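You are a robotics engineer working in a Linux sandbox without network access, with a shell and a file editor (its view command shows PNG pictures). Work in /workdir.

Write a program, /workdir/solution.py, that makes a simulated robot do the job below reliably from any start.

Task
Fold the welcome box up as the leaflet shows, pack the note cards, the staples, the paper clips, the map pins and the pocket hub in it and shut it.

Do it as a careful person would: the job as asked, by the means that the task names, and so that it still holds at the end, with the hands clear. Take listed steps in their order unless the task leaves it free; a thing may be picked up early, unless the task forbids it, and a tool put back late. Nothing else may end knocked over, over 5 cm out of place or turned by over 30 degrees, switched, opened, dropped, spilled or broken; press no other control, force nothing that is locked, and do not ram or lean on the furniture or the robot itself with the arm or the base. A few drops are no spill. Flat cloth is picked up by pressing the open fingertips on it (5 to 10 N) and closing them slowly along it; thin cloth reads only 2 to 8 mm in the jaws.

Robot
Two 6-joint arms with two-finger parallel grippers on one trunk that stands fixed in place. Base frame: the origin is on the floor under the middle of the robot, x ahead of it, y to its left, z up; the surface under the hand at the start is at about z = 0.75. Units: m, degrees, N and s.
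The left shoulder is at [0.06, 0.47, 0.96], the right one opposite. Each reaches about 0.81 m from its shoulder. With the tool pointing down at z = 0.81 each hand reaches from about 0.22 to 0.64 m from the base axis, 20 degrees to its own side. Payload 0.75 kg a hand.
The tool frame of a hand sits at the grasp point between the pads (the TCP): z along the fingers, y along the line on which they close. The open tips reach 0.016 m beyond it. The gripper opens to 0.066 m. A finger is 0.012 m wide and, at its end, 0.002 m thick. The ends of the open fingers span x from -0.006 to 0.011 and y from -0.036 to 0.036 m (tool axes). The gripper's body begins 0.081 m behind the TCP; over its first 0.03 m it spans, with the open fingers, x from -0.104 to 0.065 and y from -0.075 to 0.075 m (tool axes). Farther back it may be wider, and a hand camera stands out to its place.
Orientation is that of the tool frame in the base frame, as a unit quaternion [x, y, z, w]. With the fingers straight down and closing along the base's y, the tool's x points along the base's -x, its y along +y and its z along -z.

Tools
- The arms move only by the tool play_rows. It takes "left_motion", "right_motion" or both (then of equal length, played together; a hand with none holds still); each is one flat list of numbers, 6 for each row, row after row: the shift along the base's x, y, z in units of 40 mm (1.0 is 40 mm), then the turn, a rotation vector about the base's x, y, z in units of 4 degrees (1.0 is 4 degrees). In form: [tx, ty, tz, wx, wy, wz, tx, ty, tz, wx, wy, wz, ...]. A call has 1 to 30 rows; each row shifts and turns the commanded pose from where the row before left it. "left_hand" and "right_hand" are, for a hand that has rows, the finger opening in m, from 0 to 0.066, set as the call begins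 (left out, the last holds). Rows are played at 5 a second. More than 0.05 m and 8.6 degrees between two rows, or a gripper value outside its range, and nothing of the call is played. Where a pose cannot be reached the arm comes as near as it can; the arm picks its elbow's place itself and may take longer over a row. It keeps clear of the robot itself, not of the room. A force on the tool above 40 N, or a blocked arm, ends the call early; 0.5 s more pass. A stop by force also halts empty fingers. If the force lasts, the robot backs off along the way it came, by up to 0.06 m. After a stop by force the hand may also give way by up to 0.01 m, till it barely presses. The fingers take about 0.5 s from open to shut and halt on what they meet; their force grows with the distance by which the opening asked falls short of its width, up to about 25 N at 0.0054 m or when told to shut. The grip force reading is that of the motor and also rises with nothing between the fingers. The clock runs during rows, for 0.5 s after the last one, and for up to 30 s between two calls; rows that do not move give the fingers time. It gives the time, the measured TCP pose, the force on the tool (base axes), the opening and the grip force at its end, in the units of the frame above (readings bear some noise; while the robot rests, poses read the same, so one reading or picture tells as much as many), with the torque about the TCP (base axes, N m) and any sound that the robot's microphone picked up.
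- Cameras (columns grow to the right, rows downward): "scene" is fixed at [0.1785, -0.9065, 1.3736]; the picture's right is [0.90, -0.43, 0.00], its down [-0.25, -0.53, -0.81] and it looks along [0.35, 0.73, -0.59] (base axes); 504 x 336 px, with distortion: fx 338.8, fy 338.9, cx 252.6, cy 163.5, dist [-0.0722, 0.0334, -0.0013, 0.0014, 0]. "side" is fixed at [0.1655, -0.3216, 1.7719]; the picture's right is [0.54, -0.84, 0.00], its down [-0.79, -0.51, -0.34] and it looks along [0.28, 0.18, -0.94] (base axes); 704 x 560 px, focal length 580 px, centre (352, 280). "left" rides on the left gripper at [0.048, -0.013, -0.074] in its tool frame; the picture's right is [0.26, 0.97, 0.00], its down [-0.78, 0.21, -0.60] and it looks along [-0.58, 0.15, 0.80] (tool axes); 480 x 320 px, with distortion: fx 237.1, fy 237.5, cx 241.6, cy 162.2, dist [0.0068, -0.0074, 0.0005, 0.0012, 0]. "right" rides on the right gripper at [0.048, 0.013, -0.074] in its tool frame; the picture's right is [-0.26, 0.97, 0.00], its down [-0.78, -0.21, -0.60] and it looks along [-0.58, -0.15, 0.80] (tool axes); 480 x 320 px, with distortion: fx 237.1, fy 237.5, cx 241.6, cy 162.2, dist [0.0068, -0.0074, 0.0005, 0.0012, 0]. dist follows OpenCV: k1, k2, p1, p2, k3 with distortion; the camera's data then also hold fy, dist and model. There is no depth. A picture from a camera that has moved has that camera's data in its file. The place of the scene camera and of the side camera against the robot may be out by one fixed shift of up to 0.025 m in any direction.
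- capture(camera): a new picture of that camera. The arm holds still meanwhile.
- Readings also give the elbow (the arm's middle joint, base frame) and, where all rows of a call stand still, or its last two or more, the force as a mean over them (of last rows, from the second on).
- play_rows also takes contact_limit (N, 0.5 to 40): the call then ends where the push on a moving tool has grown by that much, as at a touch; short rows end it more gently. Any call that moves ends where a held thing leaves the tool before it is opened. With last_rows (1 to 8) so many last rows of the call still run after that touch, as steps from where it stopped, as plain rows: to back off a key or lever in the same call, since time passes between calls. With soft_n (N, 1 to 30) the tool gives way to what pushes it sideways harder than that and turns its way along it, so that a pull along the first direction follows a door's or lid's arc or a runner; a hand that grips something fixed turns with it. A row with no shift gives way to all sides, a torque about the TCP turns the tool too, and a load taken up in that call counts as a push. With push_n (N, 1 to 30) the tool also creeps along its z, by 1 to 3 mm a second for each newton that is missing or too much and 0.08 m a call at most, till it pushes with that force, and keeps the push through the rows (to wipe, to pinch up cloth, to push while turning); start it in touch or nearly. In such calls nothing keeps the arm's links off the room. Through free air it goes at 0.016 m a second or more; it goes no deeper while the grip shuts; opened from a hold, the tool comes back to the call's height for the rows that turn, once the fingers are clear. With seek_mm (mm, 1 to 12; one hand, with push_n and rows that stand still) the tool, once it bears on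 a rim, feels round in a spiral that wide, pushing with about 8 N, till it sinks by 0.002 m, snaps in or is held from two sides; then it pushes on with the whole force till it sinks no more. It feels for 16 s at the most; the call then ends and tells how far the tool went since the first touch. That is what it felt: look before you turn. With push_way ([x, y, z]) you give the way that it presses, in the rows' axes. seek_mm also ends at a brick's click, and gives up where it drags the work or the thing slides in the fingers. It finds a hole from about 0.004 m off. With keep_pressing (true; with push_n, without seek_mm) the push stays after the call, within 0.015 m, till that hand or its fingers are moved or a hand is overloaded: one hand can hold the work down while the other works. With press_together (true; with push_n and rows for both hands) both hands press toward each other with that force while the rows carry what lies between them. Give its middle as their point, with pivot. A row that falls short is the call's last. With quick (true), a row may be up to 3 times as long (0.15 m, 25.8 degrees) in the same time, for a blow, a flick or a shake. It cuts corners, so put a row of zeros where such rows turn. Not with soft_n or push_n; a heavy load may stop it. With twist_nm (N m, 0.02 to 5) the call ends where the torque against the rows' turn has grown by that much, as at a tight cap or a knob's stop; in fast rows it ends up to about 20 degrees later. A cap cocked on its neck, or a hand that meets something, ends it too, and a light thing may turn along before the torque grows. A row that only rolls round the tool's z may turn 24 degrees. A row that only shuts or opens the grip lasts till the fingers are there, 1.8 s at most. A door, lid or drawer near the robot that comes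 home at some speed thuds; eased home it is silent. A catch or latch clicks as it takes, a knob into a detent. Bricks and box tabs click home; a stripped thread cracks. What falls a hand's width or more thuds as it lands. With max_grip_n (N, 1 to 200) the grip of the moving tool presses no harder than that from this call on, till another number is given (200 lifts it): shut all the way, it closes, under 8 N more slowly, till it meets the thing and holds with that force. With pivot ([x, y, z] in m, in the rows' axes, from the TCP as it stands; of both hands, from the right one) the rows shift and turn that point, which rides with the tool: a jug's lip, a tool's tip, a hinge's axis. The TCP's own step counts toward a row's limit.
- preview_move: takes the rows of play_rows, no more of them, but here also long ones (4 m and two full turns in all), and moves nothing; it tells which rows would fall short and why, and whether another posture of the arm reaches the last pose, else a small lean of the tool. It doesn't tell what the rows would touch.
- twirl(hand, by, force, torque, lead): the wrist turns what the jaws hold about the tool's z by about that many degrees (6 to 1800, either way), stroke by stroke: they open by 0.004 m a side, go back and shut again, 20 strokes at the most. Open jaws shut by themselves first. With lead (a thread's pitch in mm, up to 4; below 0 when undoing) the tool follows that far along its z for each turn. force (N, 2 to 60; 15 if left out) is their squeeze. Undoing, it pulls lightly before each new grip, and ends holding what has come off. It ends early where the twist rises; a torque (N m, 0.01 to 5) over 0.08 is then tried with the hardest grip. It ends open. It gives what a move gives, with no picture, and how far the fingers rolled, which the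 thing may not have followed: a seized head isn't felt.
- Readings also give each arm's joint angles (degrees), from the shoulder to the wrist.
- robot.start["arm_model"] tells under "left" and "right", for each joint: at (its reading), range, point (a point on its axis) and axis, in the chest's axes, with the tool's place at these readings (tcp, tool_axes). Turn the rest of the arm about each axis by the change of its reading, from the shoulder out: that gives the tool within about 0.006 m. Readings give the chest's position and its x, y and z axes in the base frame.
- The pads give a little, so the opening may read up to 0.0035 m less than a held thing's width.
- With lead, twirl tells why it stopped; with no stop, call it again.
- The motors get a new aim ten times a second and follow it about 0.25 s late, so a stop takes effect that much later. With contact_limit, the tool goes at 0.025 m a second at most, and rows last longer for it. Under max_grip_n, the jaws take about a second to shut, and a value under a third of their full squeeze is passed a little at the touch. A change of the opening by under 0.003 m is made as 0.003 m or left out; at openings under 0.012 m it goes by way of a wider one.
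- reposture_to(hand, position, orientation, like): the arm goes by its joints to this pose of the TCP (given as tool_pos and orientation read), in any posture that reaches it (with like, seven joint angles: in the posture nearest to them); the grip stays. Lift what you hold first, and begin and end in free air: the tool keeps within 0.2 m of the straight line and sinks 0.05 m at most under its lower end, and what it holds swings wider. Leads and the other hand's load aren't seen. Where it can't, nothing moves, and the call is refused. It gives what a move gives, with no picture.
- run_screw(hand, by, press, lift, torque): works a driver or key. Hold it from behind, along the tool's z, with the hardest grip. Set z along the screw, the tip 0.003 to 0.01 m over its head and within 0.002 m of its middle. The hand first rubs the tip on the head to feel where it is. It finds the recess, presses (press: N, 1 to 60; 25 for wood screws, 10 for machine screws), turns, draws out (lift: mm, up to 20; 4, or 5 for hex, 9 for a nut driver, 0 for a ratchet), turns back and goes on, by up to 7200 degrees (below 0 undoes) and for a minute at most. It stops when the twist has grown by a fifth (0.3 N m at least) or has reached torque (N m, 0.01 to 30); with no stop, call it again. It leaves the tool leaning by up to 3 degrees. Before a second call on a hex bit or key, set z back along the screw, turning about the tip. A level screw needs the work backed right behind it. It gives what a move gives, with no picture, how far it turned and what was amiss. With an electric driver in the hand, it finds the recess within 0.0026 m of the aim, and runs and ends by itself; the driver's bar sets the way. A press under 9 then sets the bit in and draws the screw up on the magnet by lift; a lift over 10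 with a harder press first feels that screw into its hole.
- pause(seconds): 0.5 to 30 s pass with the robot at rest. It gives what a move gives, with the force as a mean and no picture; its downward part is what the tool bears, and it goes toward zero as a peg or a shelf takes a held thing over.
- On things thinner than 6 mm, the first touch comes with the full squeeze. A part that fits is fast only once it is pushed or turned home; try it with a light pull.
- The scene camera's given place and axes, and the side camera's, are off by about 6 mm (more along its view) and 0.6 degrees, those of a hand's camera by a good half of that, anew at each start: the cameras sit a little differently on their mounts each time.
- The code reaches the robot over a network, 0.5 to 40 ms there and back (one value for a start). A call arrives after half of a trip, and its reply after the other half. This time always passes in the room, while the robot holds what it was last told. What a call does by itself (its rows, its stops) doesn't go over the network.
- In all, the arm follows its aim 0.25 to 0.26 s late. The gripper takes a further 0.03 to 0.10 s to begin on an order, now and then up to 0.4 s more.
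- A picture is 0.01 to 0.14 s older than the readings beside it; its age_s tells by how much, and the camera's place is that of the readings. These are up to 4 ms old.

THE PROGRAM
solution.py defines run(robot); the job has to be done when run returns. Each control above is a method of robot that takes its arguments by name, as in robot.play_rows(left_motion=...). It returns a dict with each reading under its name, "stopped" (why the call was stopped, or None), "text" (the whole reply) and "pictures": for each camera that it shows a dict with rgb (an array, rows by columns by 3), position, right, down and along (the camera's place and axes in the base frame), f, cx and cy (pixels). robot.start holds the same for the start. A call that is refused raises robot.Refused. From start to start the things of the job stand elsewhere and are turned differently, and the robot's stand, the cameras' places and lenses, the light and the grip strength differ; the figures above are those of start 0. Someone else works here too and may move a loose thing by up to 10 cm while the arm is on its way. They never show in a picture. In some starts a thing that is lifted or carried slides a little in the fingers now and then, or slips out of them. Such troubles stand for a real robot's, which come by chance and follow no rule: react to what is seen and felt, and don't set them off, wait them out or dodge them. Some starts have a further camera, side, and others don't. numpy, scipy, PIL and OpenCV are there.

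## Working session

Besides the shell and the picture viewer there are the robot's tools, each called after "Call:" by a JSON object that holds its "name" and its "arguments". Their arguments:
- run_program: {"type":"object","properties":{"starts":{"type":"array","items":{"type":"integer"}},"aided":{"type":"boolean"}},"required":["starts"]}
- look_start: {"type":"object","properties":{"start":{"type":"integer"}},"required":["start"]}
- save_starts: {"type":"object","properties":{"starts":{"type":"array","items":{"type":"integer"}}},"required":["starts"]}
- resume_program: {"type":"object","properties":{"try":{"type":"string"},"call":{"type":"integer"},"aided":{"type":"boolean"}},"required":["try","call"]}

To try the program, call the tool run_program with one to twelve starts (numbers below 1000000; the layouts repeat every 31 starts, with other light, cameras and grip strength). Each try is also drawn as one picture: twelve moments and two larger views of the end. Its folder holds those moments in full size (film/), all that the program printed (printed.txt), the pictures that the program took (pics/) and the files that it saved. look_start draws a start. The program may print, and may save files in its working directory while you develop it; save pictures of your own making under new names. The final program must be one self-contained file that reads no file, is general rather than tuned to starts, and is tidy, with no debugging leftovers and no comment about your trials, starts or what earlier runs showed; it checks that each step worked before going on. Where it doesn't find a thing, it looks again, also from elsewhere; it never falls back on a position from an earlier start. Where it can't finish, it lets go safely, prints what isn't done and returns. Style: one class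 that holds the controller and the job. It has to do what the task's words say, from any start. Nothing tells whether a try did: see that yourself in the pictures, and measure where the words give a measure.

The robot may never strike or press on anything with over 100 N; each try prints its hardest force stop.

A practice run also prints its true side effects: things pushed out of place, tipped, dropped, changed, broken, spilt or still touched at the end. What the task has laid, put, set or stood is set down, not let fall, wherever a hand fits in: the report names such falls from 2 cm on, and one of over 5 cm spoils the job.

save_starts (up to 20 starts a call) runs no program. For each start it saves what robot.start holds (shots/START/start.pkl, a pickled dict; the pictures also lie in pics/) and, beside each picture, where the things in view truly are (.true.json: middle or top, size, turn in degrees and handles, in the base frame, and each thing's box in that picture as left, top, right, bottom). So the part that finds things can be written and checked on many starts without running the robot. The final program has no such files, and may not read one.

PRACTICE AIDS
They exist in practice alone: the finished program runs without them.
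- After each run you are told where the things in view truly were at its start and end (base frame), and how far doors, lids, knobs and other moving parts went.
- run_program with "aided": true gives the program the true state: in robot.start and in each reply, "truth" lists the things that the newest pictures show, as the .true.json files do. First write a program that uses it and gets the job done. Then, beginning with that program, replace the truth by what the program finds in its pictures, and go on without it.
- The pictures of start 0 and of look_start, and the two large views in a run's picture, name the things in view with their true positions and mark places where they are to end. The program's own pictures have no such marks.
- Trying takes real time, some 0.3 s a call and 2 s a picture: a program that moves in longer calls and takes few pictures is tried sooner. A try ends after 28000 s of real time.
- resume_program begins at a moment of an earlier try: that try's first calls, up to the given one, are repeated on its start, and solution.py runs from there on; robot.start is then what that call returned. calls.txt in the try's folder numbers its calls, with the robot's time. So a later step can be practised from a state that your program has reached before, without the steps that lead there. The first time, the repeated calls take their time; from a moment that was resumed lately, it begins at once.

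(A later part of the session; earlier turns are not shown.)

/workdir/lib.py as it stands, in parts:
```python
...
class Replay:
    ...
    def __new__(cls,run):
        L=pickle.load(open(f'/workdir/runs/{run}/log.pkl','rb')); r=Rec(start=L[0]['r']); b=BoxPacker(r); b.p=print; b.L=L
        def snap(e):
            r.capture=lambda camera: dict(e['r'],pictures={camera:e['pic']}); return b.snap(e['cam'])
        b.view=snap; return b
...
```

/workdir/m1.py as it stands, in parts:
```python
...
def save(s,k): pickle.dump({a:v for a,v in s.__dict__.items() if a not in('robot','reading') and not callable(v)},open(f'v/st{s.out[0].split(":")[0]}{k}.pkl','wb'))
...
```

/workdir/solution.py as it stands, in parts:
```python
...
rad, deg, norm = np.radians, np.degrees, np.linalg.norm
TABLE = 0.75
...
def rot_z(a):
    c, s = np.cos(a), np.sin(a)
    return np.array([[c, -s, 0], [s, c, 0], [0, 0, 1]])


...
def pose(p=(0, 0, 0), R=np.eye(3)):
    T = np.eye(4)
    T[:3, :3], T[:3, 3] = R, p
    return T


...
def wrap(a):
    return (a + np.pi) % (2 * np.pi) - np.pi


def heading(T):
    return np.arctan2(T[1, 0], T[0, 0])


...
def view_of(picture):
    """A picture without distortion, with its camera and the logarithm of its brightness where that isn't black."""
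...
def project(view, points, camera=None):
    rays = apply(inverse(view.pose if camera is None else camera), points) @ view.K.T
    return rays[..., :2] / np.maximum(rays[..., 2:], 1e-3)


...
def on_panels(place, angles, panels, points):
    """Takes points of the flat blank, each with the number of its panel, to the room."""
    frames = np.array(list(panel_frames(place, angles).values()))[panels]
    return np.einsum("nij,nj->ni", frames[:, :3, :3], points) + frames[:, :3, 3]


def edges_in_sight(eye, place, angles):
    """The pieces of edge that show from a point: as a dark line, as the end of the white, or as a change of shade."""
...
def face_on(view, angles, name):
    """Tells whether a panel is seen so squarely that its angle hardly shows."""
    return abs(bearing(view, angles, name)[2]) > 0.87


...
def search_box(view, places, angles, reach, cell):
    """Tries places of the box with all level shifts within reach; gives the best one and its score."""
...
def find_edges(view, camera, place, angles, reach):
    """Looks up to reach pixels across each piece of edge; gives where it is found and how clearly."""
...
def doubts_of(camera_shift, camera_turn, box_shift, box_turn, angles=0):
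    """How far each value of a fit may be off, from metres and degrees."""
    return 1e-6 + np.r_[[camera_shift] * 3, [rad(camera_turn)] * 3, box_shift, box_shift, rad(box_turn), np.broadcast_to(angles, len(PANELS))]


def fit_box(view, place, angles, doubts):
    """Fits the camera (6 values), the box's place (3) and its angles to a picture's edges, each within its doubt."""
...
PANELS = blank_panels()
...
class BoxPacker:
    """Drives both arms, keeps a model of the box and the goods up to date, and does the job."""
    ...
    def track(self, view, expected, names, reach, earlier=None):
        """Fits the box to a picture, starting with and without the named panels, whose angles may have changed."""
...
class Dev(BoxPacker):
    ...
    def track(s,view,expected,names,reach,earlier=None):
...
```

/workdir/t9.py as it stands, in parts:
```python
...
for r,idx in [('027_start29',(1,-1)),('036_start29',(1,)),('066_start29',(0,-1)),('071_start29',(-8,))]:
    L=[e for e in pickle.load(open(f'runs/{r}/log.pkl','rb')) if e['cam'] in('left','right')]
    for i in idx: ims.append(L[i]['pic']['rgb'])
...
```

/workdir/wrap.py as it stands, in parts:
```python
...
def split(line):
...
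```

```bash
cd /workdir && ls runs/125_start254/ runs/125_start254/pics | head -60; sed -n 1,247p p/1see.py
```

```text
runs/125_start254/:
calls.pkl
calls.txt
film
film.png
live.txt
log.pkl
out.txt
pics
printed.txt
solution.py
states.pkl

runs/125_start254/pics:
000_left.json
000_left.png
000_right.json
000_right.png
000_scene.json
000_scene.png
000_side.json
000_side.png
006_scene.json
006_scene.png
010_left.json
010_left.png
013_left.json
013_left.png
015_left.json
015_left.png
018_left.json
018_left.png
022_left.json
022_left.png
025_left.json
025_left.png
027_left.json
027_left.png
031_left.json
031_left.png
038_right.json
038_right.png
041_right.json
041_right.png
043_right.json
043_right.png
046_right.json
046_right.png
048_right.json
048_right.png
051_right.json
051_right.png
053_right.json
053_right.png
055_right.json
055_right.png


def blank_edges():
    """Short pieces of the blank's outline, creases and slots; fold names the panel that a crease turns."""
    pieces, names = [], list(PANELS)
    lines = [("floor", (x, -0.0765), (x + 0.034, -0.0765), True) for x in (-0.073, 0.039)]
    lines += [(name, a, b, False) for name, panel in PANELS.items() for a, b in zip(panel.outline, np.roll(panel.outline, -1, 0))]
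    for name, a, b, slot in lines:
        run = np.subtract(b, a)
        n, out = round(norm(run) / 0.014), unit((run[1], -run[0]))
        for middle in (a + run * (i + 0.5) / n for i in range(n)):
            beside = [other for other, panel in PANELS.items() if name in (panel.parent, other) or other == PANELS[name].parent
                      if cv2.pointPolygonTest(np.float32(panel.outline), tuple(middle + 0.001 * out), False) > 0]
            fold = -1 if slot or not beside else max(names.index(name), names.index(beside[0]))
            pieces.append((names.index(name), fold, slot, (*middle, BOARD / 2), (*run / n, 0), (*out, 0)))
    return Rec(**{key: np.array(column) for key, column in zip(("panel", "fold", "slot", "middle", "run", "out"), zip(*pieces))})


# ---------------------------------------------------------------------- pictures

def view_of(picture):
    """A picture without distortion, with its camera and the logarithm of its brightness where that isn't black."""
    K = np.array([[picture["f"], 0, picture["cx"]], [0, picture.get("fy", picture["f"]), picture["cy"]], [0, 0, 1]])
    rgb = cv2.undistort(picture["rgb"], K, np.array(picture.get("dist", np.zeros(5)), float)).astype(np.float32)
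    grey = rgb @ np.float32([0.2, 0.35, 0.45])
    black = cv2.morphologyEx(np.uint8(cv2.blur(grey, (3, 3)) < 0.27 * np.percentile(grey, 85)), cv2.MORPH_OPEN, np.ones((7, 7)))
    shade = np.where(cv2.dilate(black, np.ones((5, 5))), np.nan, np.log(grey + 8))
    R = Rotation.from_matrix(np.c_[picture["right"], picture["down"], picture["along"]]).as_matrix()
    return Rec(rgb=rgb, shade=shade, hidden=np.zeros_like(grey), K=K, pose=pose(picture["position"], R))


def project(view, points, camera=None):
    rays = apply(inverse(view.pose if camera is None else camera), points) @ view.K.T
    return rays[..., :2] / np.maximum(rays[..., 2:], 1e-3)


def sample(image, pixels):
    values = cv2.remap(image, np.float32(pixels).reshape(len(pixels), -1, 2), None, cv2.INTER_LINEAR, borderValue=[np.nan] * 3)
    return values.reshape(pixels.shape[:-1] + image.shape[2:])


def grid(low, high, cell, z=TABLE):
    """Points of a level plane, with x by rows and y by columns."""
    return np.stack(np.meshgrid(*(np.arange(a, b, cell) for a, b in zip(low, high)), [z], indexing="ij"), -1)[:, :, 0]


def on_panels(place, angles, panels, points):
    """Takes points of the flat blank, each with the number of its panel, to the room."""
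    frames = np.array(list(panel_frames(place, angles).values()))[panels]
    return np.einsum("nij,nj->ni", frames[:, :3, :3], points) + frames[:, :3, 3]


def edges_in_sight(eye, place, angles):
    """The pieces of edge that show from a point: as a dark line, as the end of the white, or as a change of shade."""
    frames = panel_frames(place, angles)
    eyes = np.array([apply(inverse(frame), eye) for frame in frames.values()])
    ray = eyes[EDGES.panel] - EDGES.middle
    outward, folds = (ray * EDGES.out).sum(1), np.array([*angles.values(), 90])[EDGES.fold]
    cut = (EDGES.fold < 0) & ~EDGES.slot & (outward > 0.35 * abs(ray[:, 2]))
    point = EDGES.middle + np.outer(~cut * np.sign(ray[:, 2]), (0, 0, BOARD / 2))
    room = on_panels(place, angles, EDGES.panel, point)
    groove = (abs(folds) <= 35) & (EDGES.fold == EDGES.panel) & (ray[:, 2] > 0) & (point[:, 1] > -0.08)
    shows = (groove | (abs(folds) > 35)) & np.isfinite(room[:, 0])
    for panel, frame, there in zip(PANELS.values(), frames.values(), eyes):
        local = apply(inverse(frame), room)
        share = (BOARD / 2 - local[:, 2]) / (there[2] - local[:, 2] + 1e-9)
        through = local + share[:, None] * (there - local)
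        shows &= ~((abs(share - 0.5) < 0.5) & (outside(through, *panel.extent) < 0) & (abs(local[:, 2] - BOARD / 2) > 1e-5))
    kind = np.select((cut | EDGES.slot, groove, (EDGES.fold < 0) & (apply(inverse(place), room)[:, 2] < 0.008)), (LINE, GROOVE, RIM), STEP)
    return Rec(panel=EDGES.panel[shows], point=point[shows], run=EDGES.run[shows], out=EDGES.out[shows], kind=kind[shows],
               free=EDGES.fold[shows] < 0)


def bearing(view, angles, name, eye=None):
    """The way from a panel's edge to the camera or another eye, in the panel's axes; along its crease counts less."""
    frame = panel_frames(view.place, angles)[name] @ PANELS[name].crease
    return unit((apply(inverse(frame), view.pose[:3, 3] if eye is None else eye) - (0.045, 0, 0)) * (1, 0.7, 1))


def face_on(view, angles, name):
    """Tells whether a panel is seen so squarely that its angle hardly shows."""
    return abs(bearing(view, angles, name)[2]) > 0.87


def edge_maps(shade):
    """How strongly each kind of edge shows in a picture, for sixteen directions across it."""
    known = np.float32(np.isfinite(shade))
    smooth = cv2.GaussianBlur(np.nan_to_num(shade), (0, 0), 1.1) / (cv2.GaussianBlur(known, (0, 0), 1.1) + 1e-6)
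    known, maps = cv2.erode(known, np.ones((3, 3))), []
    for a in np.arange(16) * np.pi / 8:
        def across(image):
            return np.tensordot(np.float32([np.cos(a), np.sin(a)]), np.gradient(image), 1)

        u, v = np.tensordot(rot_z(-a)[:2, :2], np.mgrid[-4:5, -4:5], 1)
        kernel = np.exp(-2 * u ** 2) * (abs(v) < 4.1)
        slope = cv2.filter2D(across(smooth), -1, kernel / kernel.sum())
        maps.append([cv2.dilate(np.clip(strength * known, 0, 1), np.ones((2, 2))) for strength in (30 * across(slope), -35 * slope, 20 * abs(slope))])
    maps = np.float32(maps)
    return np.float32([[m - cv2.blur(m, (21, 21)) * known for m in kinds] for kinds in maps])


def search_box(view, places, angles, reach, cell):
    """Tries places of the box with all level shifts within reach; gives the best one and its score."""
    eye, low = view.pose[:3, 3], places[0][:2, 3] - reach - 0.37
    maps = edge_maps(sample(view.shade, project(view, grid(low, places[0][:2, 3] + reach + 0.37, cell))))
    shifts, best = [np.arange(-r, r, cell) for r in np.broadcast_to(reach, 2)], (-1, None)
    for place in places:
        seen = edges_in_sight(eye, place, angles)
        middle, end, out = (on_panels(place, angles, seen.panel, seen.point + d) for d in (0, seen.run, 0.001 * seen.out))
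        scale = (eye[2] - TABLE) / np.maximum(eye[2] - middle[:, 2], 0.02)
        middle, end, out = (eye[:2] + (p - eye)[:, :2] * (eye[2] - TABLE) / np.maximum(eye[2] - p[:, 2:], 0.02) for p in (middle, end, out))
        normal = (end - middle) @ [[0, 1], [-1, 0]]
        normal *= np.sign((normal * (out - middle)).sum(1))[:, None]
        way = np.round(np.arctan2(normal[:, 1], normal[:, 0]) * 8 / np.pi).astype(int) % 16
        rows, columns = (np.clip((middle[:, k, None] + np.outer(scale, shifts[k]) - low[k]) / cell + 1, 0, maps.shape[2 + k] - 1).astype(int) for k in (0, 1))
        rows = ((way * 3 + seen.kind % 3)[:, None] * maps.shape[2] + rows) * maps.shape[3]
        score = np.tensordot(np.float32(WEIGHT[seen.kind]), maps.take(rows[:, :, None] + columns[:, None]), 1)
        i, j = np.unravel_index(score.argmax(), score.shape)
        if score[i, j] > best[0]:
            best = score[i, j], pose((shifts[0][i], shifts[1][j], 0)) @ place
    return best[::-1]


def find_edges(view, camera, place, angles, reach):
    """Looks up to reach pixels across each piece of edge; gives where it is found and how clearly."""
    seen = edges_in_sight(camera[:3, 3], place, angles)
    middle, end, out = (project(view, on_panels(place, angles, seen.panel, seen.point + d), camera) for d in (0, 0.1 * seen.run, 0.001 * seen.out))
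    normal = (end - middle) @ [[0, 1], [-1, 0]]
    normal *= (np.where((normal * (out - middle)).sum(1) < 0, -1, 1) / (norm(normal, axis=1) + 1e-9))[:, None]
    steps = np.arange(-reach - 5, reach + 5.1, 0.5)
    profile = sample(view.shade, middle[:, None, None] + steps[:, None, None] * normal[:, None, None]
                     + np.linspace(-4.5, 4.5, 9)[:, None] * (end - middle)[:, None, None]).mean(2)
    slope = np.gradient(gaussian_filter1d(profile, 1.5, truncate=2.5), axis=1)
    narrow, wide = (np.gradient(gaussian_filter1d(slope, width, truncate=2), axis=1) for width in (1.5, 3.5))
    strength = np.choose(seen.kind[:, None], (110 * narrow, -70 * slope, 70 * abs(slope), 550 * wide))
    a, b, c = strength[:, 9:-11], strength[:, 10:-10], strength[:, 11:-9]
    rating = np.where((b > a) & (b >= c), np.minimum(b, 2) * np.exp(-(steps[10:-10] / reach) ** 2), 0)
    k, n = rating.argmax(1), np.arange(len(rating))
    shift = steps[10 + k] + np.nan_to_num(0.25 * (a - c) / np.minimum(a - 2 * b + c, -1e-6))[n, k].clip(-0.5, 0.5)
    seen.normal, seen.pixel, seen.open = normal, middle + shift[:, None] * normal, np.isfinite(b[:, b.shape[1] // 2])
    apart = middle[:, None] - middle
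    alone = seen.open / np.exp(-(apart ** 2).sum(2) / 30 - (apart * normal).sum(2) ** 2 / 9).sum(1)
    seen.worth = alone * WEIGHT[seen.kind]
    seen.weight = seen.worth * np.where(rating[n, k] > 0, np.clip(1.3 * b[n, k] - 0.3, 0, 1), 0)
    found = np.nan_to_num(b[n, k] * np.exp(-(shift / reach) ** 2)) * (rating[n, k] > 0)
    seen.clarity = (alone * seen.free) @ (np.minimum(found, 1) - 0.4 + (seen.kind == LINE) * np.clip(found / 2 - 1, 0, 1))
    return seen


def finger_corners(views):
    """The pixels of the open fingertips' inner corners: the fingers are what is dark in all of a hand's pictures."""
    light, view = np.max([view.rgb.mean(2) / np.percentile(view.rgb, 85) for view in views], 0), views[0]
    corners = []
    for corner in CORNERS:
        near, beyond = project(view, [corner, corner * (1.2, 0.96, 1)], view.seat)
        pixels = grid(near - 30, near + 30, 0.25)[..., :2]
        pixels = pixels[sample(light, pixels) < 0.62]
        corners.append(pixels[np.argsort(pixels @ (beyond - near))[-12:]].mean(0) if len(pixels) else near)
    return np.array(corners)


def doubts_of(camera_shift, camera_turn, box_shift, box_turn, angles=0):
    """How far each value of a fit may be off, from metres and degrees."""
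    return 1e-6 + np.r_[[camera_shift] * 3, [rad(camera_turn)] * 3, box_shift, box_shift, rad(box_turn), np.broadcast_to(angles, len(PANELS))]


def fit_box(view, place, angles, doubts):
    """Fits the camera (6 values), the box's place (3) and its angles to a picture's edges, each within its doubt."""
    def state(x):
        x = x * doubts
        return (view.pose @ pose(x[:3], rot_matrix(x[3:6])), place @ pose((*x[6:8], 0), rot_z(x[8])),
                {name: a + d for (name, a), d in zip(angles.items(), x[9:])})

    def misses(x):
        camera, *box = state(x)
        return ((project(view, on_panels(*box, seen.panel, seen.point), camera) - seen.pixel) * seen.normal).sum(1)

    x, ones = np.zeros(len(doubts)), np.eye(len(doubts))
    for reach in (7, 5, 4, 3, 2.5, 2.5):
        seen = find_edges(view, *state(x), reach)
        miss = misses(x)
        slopes, step = np.array([(misses(x + 0.01 * d) - miss) * 100 for d in ones]).T, 0 * x
        for width in (0.6, 0.35, 0.25, 0.25):
            weight = 2 * seen.weight ** 2 / (1 + ((miss + slopes @ step) / (width * reach)) ** 2) ** 2
            known = slopes.T * weight @ slopes
            step = -np.linalg.solve(known + ones, slopes.T @ (weight * miss) + x)
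        x = x + step
    camera, place, angles = state(x)
    hits = seen.weight * (abs(miss + slopes @ step) < 1)
    return Rec(camera=camera, place=place, angles=angles, known=known / np.outer(doubts, doubts),
               doubts=doubts * np.sqrt(np.diag(np.linalg.inv(known + ones))), hits=hits.sum(),
               share=hits.sum() / (seen.worth.sum() + 1e-6))


def looks_like(view, colour):
    """The logarithm of a picture's colours, and how well each pixel has this hue, or is dark and has none."""
    logs = np.log(view.rgb / np.percentile(view.rgb, 90, axis=(0, 1)) + 0.08) + view.hidden[..., None]
    hue = cv2.blur(np.nan_to_num(logs - logs.mean(2, keepdims=True)), (3, 3))
    if colour is None:
        logs[cv2.dilate(cv2.blur(norm(hue, axis=2), (3, 3)), np.ones((7, 7))) > 0.27] = np.nan
        return np.float32(logs), np.float32(logs.mean(2) < -0.35)
    return np.float32(logs), np.float32(np.clip(25 * (hue @ colour - 0.8 * norm(hue, axis=2)) - 0.6, 0, 1))


def find_good(view, good, near, reach):
    """Looks for a block's edges and colour within reach of a level pose; gives a score up to 1 and the block's pose."""
    logs, match = looks_like(view, good.colour)

    def best_shift(frame, reach, cell):
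        def flat(image, z):
            onto = view.K @ (inverse(view.pose) @ frame)[:3] @ [[0, cell, -n * cell], [cell, 0, -n * cell], [0, 0, z], [0, 0, 1]]
            return cv2.warpPerspective(image, onto, (2 * n + 1,) * 2, flags=cv2.INTER_LINEAR | cv2.WARP_INVERSE_MAP, borderValue=[np.nan] * 3)

        def edges(image, axis):
            order, piece = 1 - 2 * axis, round(0.008 / cell) * 2 + 1
            slope = norm(cv2.blur(np.nan_to_num(np.gradient(image, axis=axis)), (piece, 1)[::order]), axis=2)
            return cv2.blur(slope / (slope + 0.1), (2 * halves[1 - axis] - piece, 1)[::order])

        n, halves, score = int((reach + good.size[0] / 2) / cell), [round(size / 2 / cell) for size in good.size[:2]], 0
        top, foot, eye = flat(logs, good.size[2]), flat(logs, 0), apply(inverse(frame), view.pose[:3, 3])
        for axis, half in enumerate(halves):
            upper, lower = edges(top, axis), edges(foot, axis)
            for side in (1, -1):
                shows = np.expand_dims(np.clip((side * (eye[axis] - np.arange(-n, n + 1) * cell) - half * cell) / 0.04, 0, 0.5), 1 - axis)
                score = score + np.roll(upper + shows * (lower - upper), -side * half, axis) / 4
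        if good.colour is None:  # it hardly shows on the tray but for a light line of print
            line = cv2.blur(np.nan_to_num(top.mean(2)), (round(0.004 / cell) + 1, round(0.006 / cell) * 2 + 1))
            line = np.maximum(0, line - np.max([np.roll(line, round(aside / cell), 1) for aside in (-0.011, -0.006, 0.006, 0.011)], 0))
            score = 0.9 * score + 0.4 * np.min([np.roll(line / (line + 0.1), round(along / cell), 0) for along in (-0.01, 0, 0.01)], 0)
        fill = cv2.blur(np.nan_to_num(flat(match, good.size[2])), (2 * halves[1] - 3, 2 * halves[0] - 3))
        score *= np.minimum(1, fill / 0.62)
        score -= 0.03 * np.add.outer(*[(np.arange(-n, n + 1) * cell / reach) ** 2] * 2)
        return Rec(score=score.max(), pose=frame @ pose((*(np.array(np.unravel_index(score.argmax(), score.shape)) - n) * cell, 0)))

    for turns, cell in ((range(-90, 90, 4), 0.002), (range(-4, 5), 0.001)):
        found = max((best_shift(near @ pose(R=rot_z(turn)), reach, cell) for turn in rad(turns)), key=lambda found: found.score)
        near, reach = found.pose, 0.008
    return found


LINE, RIM, STEP, GROOVE = range(4)
WEIGHT = np.array([1, 1, 0.45, 0.6])
PANELS = blank_panels()
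EDGES = blank_edges()
DOWN = axes((0, 0, -1), (0, 1, 0))
SIGHT = pose((0.048, 0, -0.074), rot_y(rad(-18)))  # the middle of what a hand's camera sees past the fingers
CORNERS = np.array([(0.0078, y, TIP) for y in (-0.0333, 0.0333)])
```

View /workdir/runs/125_start254/film.png

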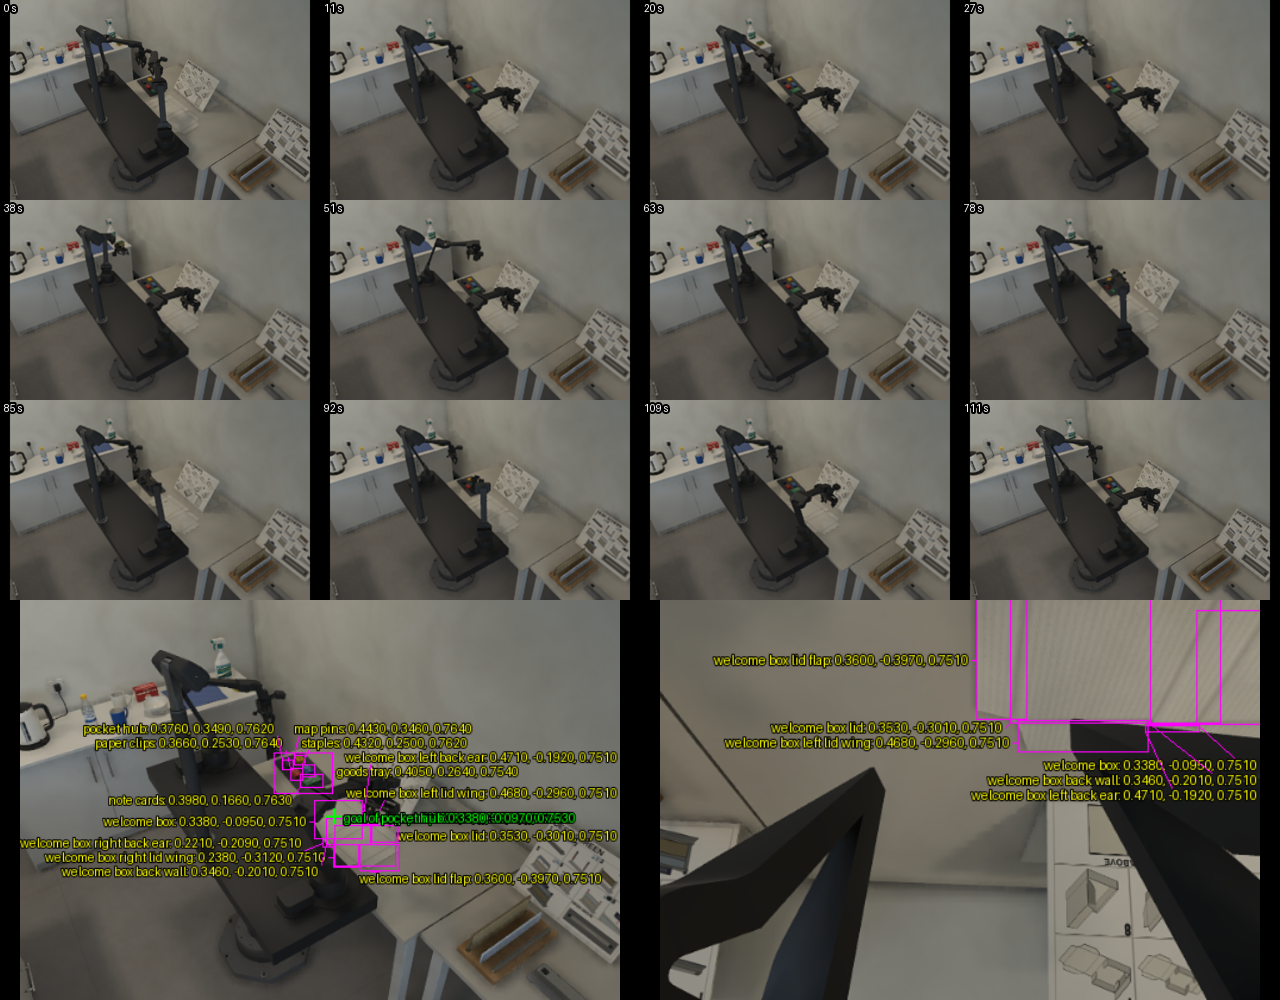

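```bash
cd /workdir && cat > t53.py <<'E'
import sys,glob,pickle,json,os,numpy as np,cv2
from PIL import Image
import solution as S
from solution import *
def load(f):
    j=json.load(open(f[:-3]+'json')); j['rgb']=np.array(Image.open(f).convert('RGB')); return j
places = [pose((0.45, 0, TABLE), rot_z(rad(a))) for a in range(0, 360, 2)]
for r in sorted(sum([glob.glob(f'runs/{a}*') for a in sys.argv[1:]],[])):
    if not os.path.exists(r+'/log.pkl'): continue
    L=pickle.load(open(r+'/log.pkl','rb')); e=L[0]; t=e['truth']['welcome box']
    a=load(r+'/pics/000_scene.png'); b=e['pic']; o=[r[5:]]
    pics=[b,dict(b,rgb=np.maximum(a['rgb'],b['rgb']))]
    for p in pics:
        P,s=search_box(view_of(p),places,dict.fromkeys(PANELS,0.),np.array([.2,.45]),.004)
        o.append(f"{s:.1f} ({norm(P[:2,3]-t['centre'][:2])*1000:.0f},{deg(wrap(heading(P)-rad(t['yaw']))):.0f})")
    print(*o,np.round(b['position'],2),os.path.exists(r+'/pics/000_side.png'),flush=True)
E
OMP_NUM_THREADS=1 python3 t53.py 125 123 > v/a.txt & OMP_NUM_THREADS=1 python3 t53.py 122 121 > v/b.txt; wait; cat v/a.txt v/b.txt; python3 -c "
from PIL import Image
import numpy as np
a=[np.array(Image.open(f'runs/125_start254/pics/{n}_scene.png').convert('RGB')) for n in ('000','006')]
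Image.fromarray(np.hstack(a+[np.maximum(*a)])).save('v/a.png')"; sed -n '/def park/,/^    def [a-z]/p' p/2arm.py
```

```text
123_start174 97.5 (15,-1) 97.4 (15,-1) [0.46 0.8  1.74] True
123_start194 85.7 (18,-1) 95.0 (18,-1) [-0.39 -0.82  2.23] True
123_start198 64.0 (10,-2) 96.6 (10,0) [ 0.02 -0.76  1.82] True
123_start199 60.6 (14,1) 91.1 (17,-1) [ 0.01 -0.7   1.52] True
123_start200 70.0 (4,-1) 94.6 (4,-1) [ 0.08 -0.76  1.44] True
123_start203 65.9 (7,-0) 90.6 (7,-0) [-0.49 -0.83  2.03] True
123_start204 68.1 (27,-0) 77.1 (27,-0) [ 0.67 -0.54  1.6 ] True
123_start206 56.4 (21,-1) 101.2 (21,-1) [ 0.09 -0.66  1.45] True
123_start207 73.4 (17,0) 99.8 (17,0) [ 0.19 -0.68  1.61] True
123_start210 80.8 (12,-0) 80.7 (12,-0) [ 0.72 -0.46  1.57] True
123_start212 112.4 (23,0) 112.7 (23,0) [-0.08  0.41  1.49] True
123_start213 45.9 (13,2) 70.6 (20,0) [-0.42 -1.07  2.07] True
125_start224 98.2 (19,0) 100.9 (19,0) [0.4  0.66 1.35] True
125_start249 78.9 (13,0) 90.5 (14,0) [ 0.17 -0.81  1.46] True
125_start250 73.8 (36,0) 75.6 (36,0) [-0.01 -1.07  1.61] True
125_start251 76.9 (15,2) 90.3 (15,0) [ 0.02 -0.76  1.34] True
125_start253 74.9 (11,0) 93.1 (11,0) [ 0.1  -0.77  1.47] True
125_start254 42.6 (423,86) 52.6 (17,2) [-0.61 -1.44  2.2 ] True
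125_start257 80.6 (20,0) 80.5 (20,0) [0.21 0.76 1.75] True
125_start258 58.4 (18,-1) 94.1 (16,-1) [ 0.11 -0.59  1.63] True
125_start260 61.8 (14,0) 89.9 (14,0) [ 0.22 -0.62  1.55] True
125_start261 76.8 (24,1) 76.4 (24,1) [ 0.55 -0.82  1.52] True
125_start262 90.5 (39,-1) 89.9 (39,-1) [-0.34  0.92  2.03] True
125_start265 96.3 (11,-0) 96.3 (11,-0) [0.4  0.6  1.41] True
121_start124 68.3 (25,0) 71.3 (31,0) [ 0.2  -0.84  1.48] True
121_start139 62.6 (37,1) 77.2 (37,1) [ 0.31 -0.75  1.43] True
121_start140 92.0 (22,2) 92.2 (22,0) [-0.03  0.41  1.54] True
121_start142 55.5 (20,-0) 56.1 (20,-0) [-0.55 -0.93  1.96] True
121_start144 69.7 (18,-1) 88.6 (18,-1) [ 0.24 -0.66  1.55] True
121_start145 92.9 (8,0) 95.0 (8,0) [ 0.22 -1.15  1.66] True
121_start147 75.9 (13,1) 87.1 (13,1) [ 0.32 -0.64  1.6 ] True
121_start149 96.4 (4,-1) 110.5 (4,-1) [ 0.15 -0.89  1.43] True
121_start153 74.8 (21,0) 86.0 (23,0) [ 0.16 -0.87  1.41] True
121_start159 63.3 (7,-1) 77.8 (7,-1) [ 0.13 -0.8   1.87] True
121_start163 99.2 (4,1) 110.2 (4,1) [ 0.17 -0.91  1.44] True
121_start166 55.2 (8,-1) 55.9 (22,-1) [ 0.29 -0.86  1.41] True
122_start170 86.4 (5,1) 86.7 (5,1) [ 0.72 -0.44  1.63] True
122_start171 76.6 (23,0) 77.3 (23,0) [ 0.64 -0.66  1.51] True
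122_start174 97.5 (15,-1) 97.4 (15,-1) [0.46 0.8  1.74] True
122_start177 62.6 (5,0) 98.7 (5,0) [ 0.19 -0.72  1.47] True
122_start178 66.6 (24,1) 78.5 (24,1) [ 0.41 -0.71  1.57] True
122_start180 71.3 (13,-1) 101.6 (13,-1) [ 0.08 -0.74  1.55] True
122_start181 82.9 (4,0) 96.8 (4,2) [ 0.06 -1.1   1.5 ] True
122_start183 62.8 (24,-1) 84.2 (21,-1) [ 0.03 -1.01  1.62] True
122_start185 47.8 (22,0) 60.9 (22,0) [-0.34 -0.75  1.61] True
122_start190 49.4 (9,-1) 71.4 (9,-1) [ 0.22 -0.63  1.57] True
122_start194 85.7 (18,-1) 95.0 (18,-1) [-0.39 -0.82  2.23] True
122_start197 84.4 (4,-1) 84.3 (4,-1) [0.01 0.6  1.76] True
    def park(self, hand):
        goal = leaning(hand, SHOULDER[hand] * (1, 0.9, 1) + (0.27, 0, 0), 10)
        if norm(goal - self.aim(hand)) > 0.02:
            self.travel(hand, goal, 0.9, False)

    def make_room(self, hand, path, gap=0.05):
```

View /workdir/v/a.png

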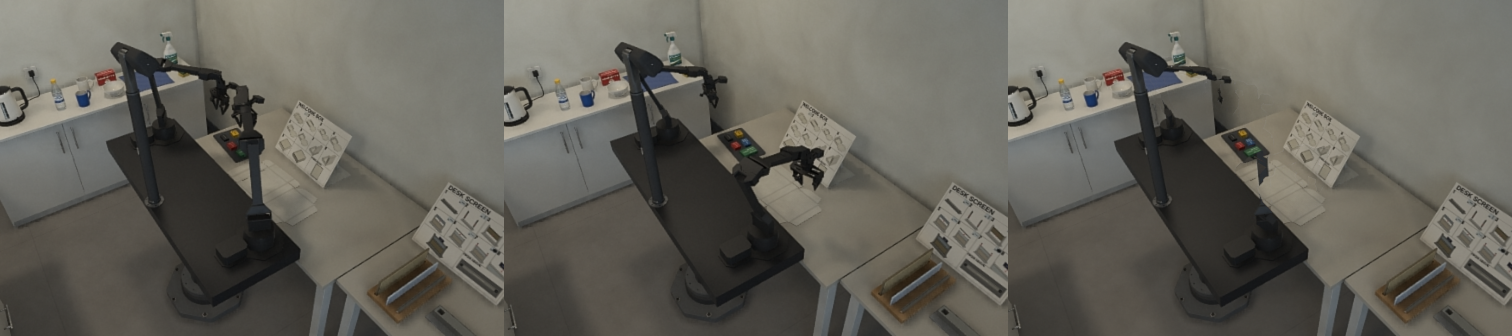

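```bash
cd /workdir && cat t36.py; cat t29.py | head -50; cat t30.py | head -40; sed -n 1,75p p/6lid.py
```

```text
import pickle,sys,cv2,numpy as np
from solution import *
L=pickle.load(open(f'runs/{sys.argv[1]}/log.pkl','rb'))
ims=[]
for e in L:
    if e['tag'] in sys.argv[2:]:
        v=view_of(e['pic']); im=np.uint8(v.rgb.clip(0,255))[...,::-1].copy()
        for name,near,reach,P in e.get('spots',[])[:1]:
            v.pose=P; f=find_good(v,GOODS[name],near,reach)
            for T,c in((near,(255,0,0)),(f.pose,(0,0,255))):
                s=np.array(GOODS[name].size)
                px=project(v,apply(T,np.array([(-.5,-.5,1),(.5,-.5,1),(.5,.5,1),(-.5,.5,1)])*s))
                for p in px: cv2.circle(im,tuple(int(x) for x in p),3,c,1)
            cv2.putText(im,f"{e['tag']} {name} {f.score:.2f}",(5,15),0,.5,(0,0,255))
        ims.append(im)
while len(ims)%2: ims.append(0*ims[0])
cv2.imwrite('v/a.png',np.vstack([np.hstack(ims[i:i+2]) for i in range(0,len(ims),2)]))
"""build offline set of track entries"""
import pickle,glob
S=[]
for r in sorted(glob.glob('runs/089*')+glob.glob('runs/1[01]*')):
    try: L=pickle.load(open(r+'/log.pkl','rb'))
    except Exception as e: print(r,e); continue
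    for e in L:
        t=e.get('track')
        if t and 'welcome box' in e['fresh']:
            S.append(dict(run=r[5:],tag=e['tag'],pic=e['pic'],track=t,truth={k:e['truth'][k] for k in e['fresh']}))
pickle.dump(S,open('v/trackset.pkl','wb')); print(len(S))
from collections import Counter
print(Counter(e['track']['names'] for e in S))
"""evaluate track on the offline set"""
from lib import *
from multiprocessing import Pool
S=pickle.load(open('v/trackset.pkl','rb'))
def load(e):
    t=e['track']; v=view_of(e['pic']); v.pose=t['pose']; v.shade[np.unpackbits(t['mask']).reshape(v.shade.shape)>0]=np.nan
    b=BoxPacker.__new__(BoxPacker); b.place=t['place']; b.angle=t['angle']
    return b,v,t
def one(i):
    e=S[i]; b,v,t=load(e); f=b.track(v,t['angle'],t['names'],t['reach'])
    n=t['names'][0]
    c=panel_frames(f.place,f.angles)[PANELS[n].parent]@PANELS[n].crease; eye=apply(inverse(c),v.pose[:3,3])
    return i,e['run'],e['tag'],n,round(t['angle'][n]),round(e['truth'][n]['now']),round(f.angles[n]),f.sure,round(deg(np.arctan2(eye[2],eye[0]))),round(eye[1]*100),round(norm(eye)*100)
if __name__=='__main__':
    I=[i for i,e in enumerate(S) if e['track']['names'] and 'ear' not in e['track']['names'][0] and e['track']['names'][0] in e['truth']]
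    with Pool(2) as p: R=p.map(one,I)
    pickle.dump(R,open('v/trackres.pkl','wb'))
    print(len(R))
    for r in R:
        if abs(r[5]-r[6])>5 or r[5]<12: print(*r)

    # ------------------------------------------------------------------ the lid

    def lid_point(self, wall, lid, along, off=0.0):
        """A point off the outside of the lid, against the back wall's crease."""
        return rot_y(-rad(wall)) @ ((0.0475, 0, 0) + rot_y(-rad(lid)) @ (along, 0, -BOARD / 2 - off))

    def lift_way(self):
        """To lift the lid by a wing while the other hand holds the floor down."""
        hinge, ways = self.crease("back wall"), []
        for wing in ("left lid wing", "right lid wing"):
            frame = pose((0.015, 0, 0)) @ inverse(hinge) @ self.crease(wing, 0, True)
            ways += [Rec(hand=hand, cost=0, grip=frame @ pose((0.022, 0, 0), axes((-1, 0, 0), (0, 0, side)))) for hand, side in product(SHOULDER, (1, -1))]
        return self.best(ways, lambda way, a: tip_at(hinge, rot_y(-a) @ way.grip[:3, 3], rot_y(-a / 2) @ way.grip[:3, :3]),
                         np.linspace([0], rad(42), 8), 0.02, self.holds_at(FLOOR_HOLDS))

    def lift_lid(self):
        """Lifts the lid by a wing, so that it stays clear of the table."""
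        way = self.arrange(self.lift_way)
        hand = way.hand
        self.hold_down(way.hold, 16)
        self.travel(hand, way.poses[0] @ pose((0, 0, -0.035)), opening=0.026, max_grip_n=200)
        self.move(hand, way.poses[0], speed=0.06)
        self.stay(hand, opening=0)
        self.move(hand, *way.poses[1:], speed=0.07)
        self.wait(5)
        self.move(hand, *way.poses[:3:-1])
        self.stay(hand, opening=0.025)
        self.move(hand, way.poses[4] @ pose((0, 0, -0.05)))
        self.let_go(way.hold.hand)
        self.angle["back wall"] = 13.0
        self.look(hand, "back wall", "lid")
        if self.angle["back wall"] + self.angle["lid"] < 6:
            raise Trouble("the lid sank back onto the table")

    def raise_back(self):
        """One finger goes under the lid and raises it, with the back wall, till that stands against the ears."""
        def step(wall, lid, along=0.133, off=0.0):
            x, _, z = self.lid_point(wall, lid, along, off)
            return x, z, 52, WIDE

        wall, lid = self.angle["back wall"], self.angle["lid"]
        steps = [step(wall, lid, 0.2, 0.005), step(wall, lid, 0.17, 0.015), step(wall, lid, off=0.015)]
        steps += [step(a, lid + b) for a, b in zip(np.linspace(wall, 82, 7), np.linspace(6, 14, 7))]
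        way = self.arrange(lambda: self.straddle_way("back wall", steps, (0, 35, -35), {"back wall": 87, "lid": lid + 16}))
        self.hold_down(way.hold, 16)
        self.travel(way.hand, self.straddle(way, *steps[0]), 0.9, opening=WIDE, max_grip_n=200)
        self.move(way.hand, *[self.straddle(way, *s) for s in steps[1:]], speed=0.06)
        self.wait(6)
        self.note(way.hand, "raised")
        back = [step(a, lid + 4, off=0.005) for a in (80, 68, 55)] + [step(50, lid, 0.2, 0.03)]
        self.move(way.hand, *[self.straddle(way, *s) for s in back])
        self.angle["back wall"] = 42.0
        self.let_go(way.hold.hand)
        self.look(way.hand, "back wall", "lid")
        if self.angle["back wall"] < 25:
            raise Trouble("the back wall didn't stay up")

    def on_lid(self, way, wall, lid, along, tilt, off=0.0):
        """The fingertips on the outside of the lid, this far from its crease."""
        point = self.lid_point(wall, lid, along, off + 0.0055 * abs(np.sin(rad(wall + lid + tilt))))
        return tip_at(way.frame, point, rot_y(rad(tilt)) @ rot_x(rad(way.lean)) @ axes((0, 0, -1), (0, way.side, 0)), (0.0025, 0, TIP))

    def sweep_steps(self):
        wall, lid = self.angle["back wall"], self.angle["lid"]
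        tilt = np.interp(wall + lid, (60, 150), (70, 33))
        return ([(wall, lid, 0.185 if wall < 55 else 0.13, tilt, 0.03), (wall, lid, 0.13, tilt, 0.012)]
                + [step for step in SWEEP if step[0] + step[1] > wall + lid + 5])

    def backstops(self, name):
        """The ways in which a hand could set its fingertips against the outside of a wall."""
        return [Rec(hand=hand, side=side, cost=0.1 * abs(lean), push=-self.crease(name)[:3, 0],
                    down=tip_at(self.crease(name), (0.0053, 0, 0.035), rot_y(rad(45)) @ rot_x(rad(lean)) @ axes((0, 0, -1), (0, side, 0)), (0.0025, 0, TIP)))
                for hand, lean, side in product(SHOULDER, (0, 15, -15, 28, -28), (1, -1))]
```

```bash
cd /workdir && cat > t54.py <<'E'
"""t54 RUN_startN:tag ... : picture with true (green) and fitted (red) edges"""
import sys,pickle,numpy as np,cv2
from solution import *
out=[]
for a in sys.argv[1:]:
    r,tag=a.split(':'); L=pickle.load(open(f'runs/{r}/log.pkl','rb')); e=[x for x in L if x['tag']==tag][0]; t=e['track']
    v=view_of(e['pic']); v.pose=t['pose']; m=np.unpackbits(t['mask']).reshape(v.shade.shape); v.shade[m>0]=np.nan; v.hand=e['cam']
    d=BoxPacker.__new__(BoxPacker); d.place=t['place']; f=BoxPacker.track(d,v,t['angle'],t['names'],t['reach'])
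    tru=dict(f.angles)|{k:e['truth'][k]['now'] for k in PANELS if k in e['fresh'] and abs(e['truth'][k]['now']-f.angles[k])>6}
    print(a,t['names'],f.hits,f.share,{k:(round(t['angle'][k]),round(f.angles[k]),round(tru[k])) for k in PANELS if abs(tru[k]-f.angles[k])>6})
    g=fit_box(v,f.place,tru,doubts_of(0.0006,0.1,0.005,2,2)); print('  true fit',g.hits,g.share,'clar',[round(find_edges(v,v.pose,f.place,A,2.5).clarity,1) for A in (f.angles,tru)])
    im=cv2.resize(np.uint8(np.clip(v.rgb*220/np.percentile(v.rgb,95),0,255)),None,fx=1.6,fy=1.6,interpolation=cv2.INTER_CUBIC)
    for A,c in((f.angles,(255,0,0)),(tru,(0,200,0))):
        s=edges_in_sight(v.pose[:3,3],f.place,A)
        for p in project(v,on_panels(f.place,A,s.panel,s.point)): 
            if abs(p).max()<2000: cv2.circle(im,tuple(np.int32(p*1.6)),1,c,-1)
    out.append(im)
if len(out)%2: out.append(0*out[0])
cv2.imwrite('v/a.png',np.vstack([np.hstack(out[i:i+2]) for i in range(0,len(out),2)])[...,::-1])
E
python3 t54.py 125_start253:739 125_start250:354 125_start250:374 125_start261:345
```

```text
125_start253:739 ('back wall', 'lid') 37.749729495533195 0.7099680339831534 {'lid': (-1, 30, 0)}
  true fit 35.07221760831088 0.7586164634342263 clar [np.float64(32.3), np.float64(31.8)]
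125_start250:354 ('right front ear',) 82.09240138094593 0.8950764469243299 {'right front ear': (0, -17, -40)}
  true fit 81.37489583794806 0.915102044318839 clar [np.float64(42.9), np.float64(42.2)]
125_start250:374 ('right front ear',) 70.14167194962936 0.7736949025977817 {'right side': (89, 89, 79), 'right front ear': (87, 5, -41)}
  true fit 78.3453813499549 0.8776807828862182 clar [np.float64(26.9), np.float64(33.1)]
125_start261:345 ('right front ear',) 83.12165647577376 0.9203535896597321 {'right front ear': (0, -15, -36)}
  true fit 81.75317743477873 0.9478132235973492 clar [np.float64(58.6), np.float64(56.4)]
```

View /workdir/v/a.png

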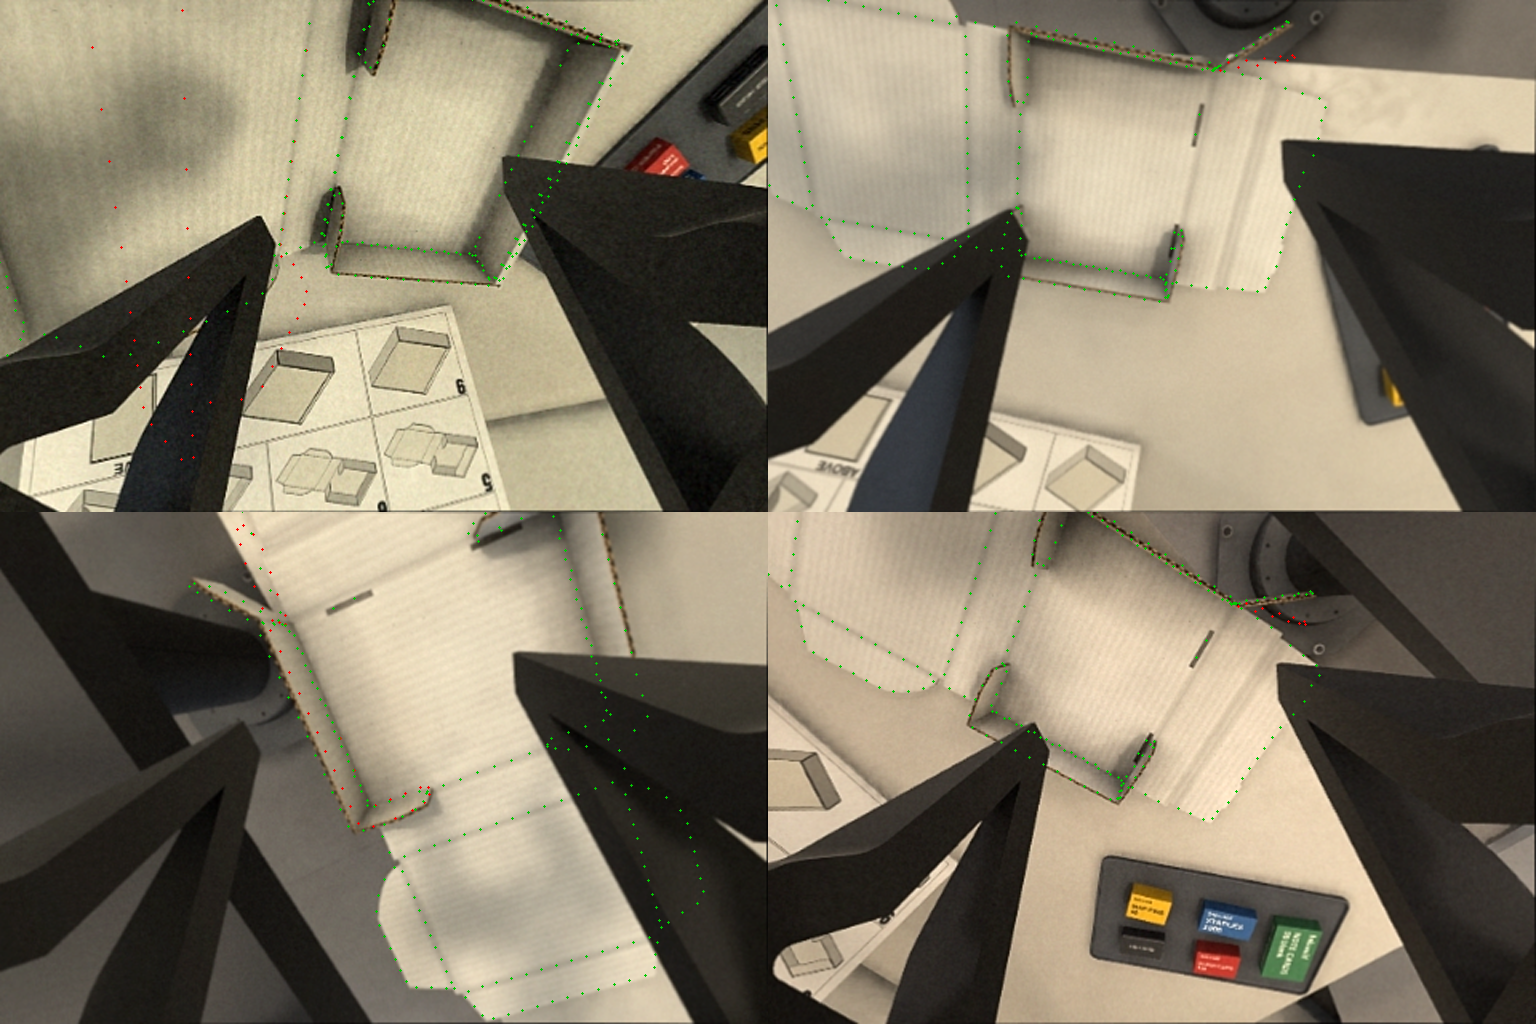

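```bash
cd /workdir && cat > t55.py <<'E'
"""margins between best and runner-up angle"""
import sys,glob,pickle,numpy as np,os
from solution import *
from multiprocessing import Pool
def one(r):
    out=[]
    if not os.path.exists(r+'/log.pkl'): return out
    for e in pickle.load(open(r+'/log.pkl','rb')):
        t=e.get('track')
        if not t or not t['names'] or t['second'] or 'welcome box' not in e['fresh']: continue
        v=view_of(e['pic']); v.pose=t['pose']; v.shade[np.unpackbits(t['mask']).reshape(v.shade.shape)>0]=np.nan
        d=BoxPacker.__new__(BoxPacker); d.place=t['place']; f=BoxPacker.track(d,v,t['angle'],t['names'],t['reach'])
        if not f.sure: continue
        for n in t['names']:
            if n not in e['fresh']: continue
            x=t['angle'][n]; A=np.arange(-56 if 'ear' in n else max(-3,x-80),min(125,x+35),2.)
            c=np.array([find_edges(v,v.pose,v.place,f.angles|{n:a},2.5).clarity-0.02*abs(a-x) for a in A])
            far=abs(A-f.angles[n])>10
            out.append((r[5:],e['tag'],n,round(x),round(f.angles[n]),round(e['truth'][n]['now']),round(c[~far].max(initial=-99)-c[far].max(),1),face_on(v,f.angles,t['names'][0])))
    return out
if __name__=='__main__':
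    R=sorted(sum([glob.glob(f'runs/{a}*') for a in sys.argv[1:]],[]))
    with Pool(2) as p: O=sum(p.map(one,R),[])
    pickle.dump(O,open('v/margins.pkl','wb'))
E
time OMP_NUM_THREADS=1 timeout 570 python3 t55.py 125 123 122; python3 -c "
import pickle,numpy as np,collections
O=pickle.load(open('v/margins.pkl','rb'))
for o in O:
    if abs(o[4]-o[5])>6: print(*o)
g=collections.defaultdict(list)
for o in O:
    if not o[7]: g[o[2].replace('left ','').replace('right ','')].append(o[6])
for k,v in g.items(): v=np.array(v); print(k,len(v),[(t,int((v<t).sum())) for t in (0.5,1,2,3,4)],np.median(v))
print([o[5] for o in O if o[2]=='lid' and o[5]<60])
"
```

```text
real	9m30.006s
user	0m0.257s
sys	0m0.055s
Traceback (most recent call last):
  File "<string>", line 3, in <module>
    O=pickle.load(open('v/margins.pkl','rb'))
                  ~~~~^^^^^^^^^^^^^^^^^^^^^^
FileNotFoundError: [Errno 2] No such file or directory: 'v/margins.pkl'
```

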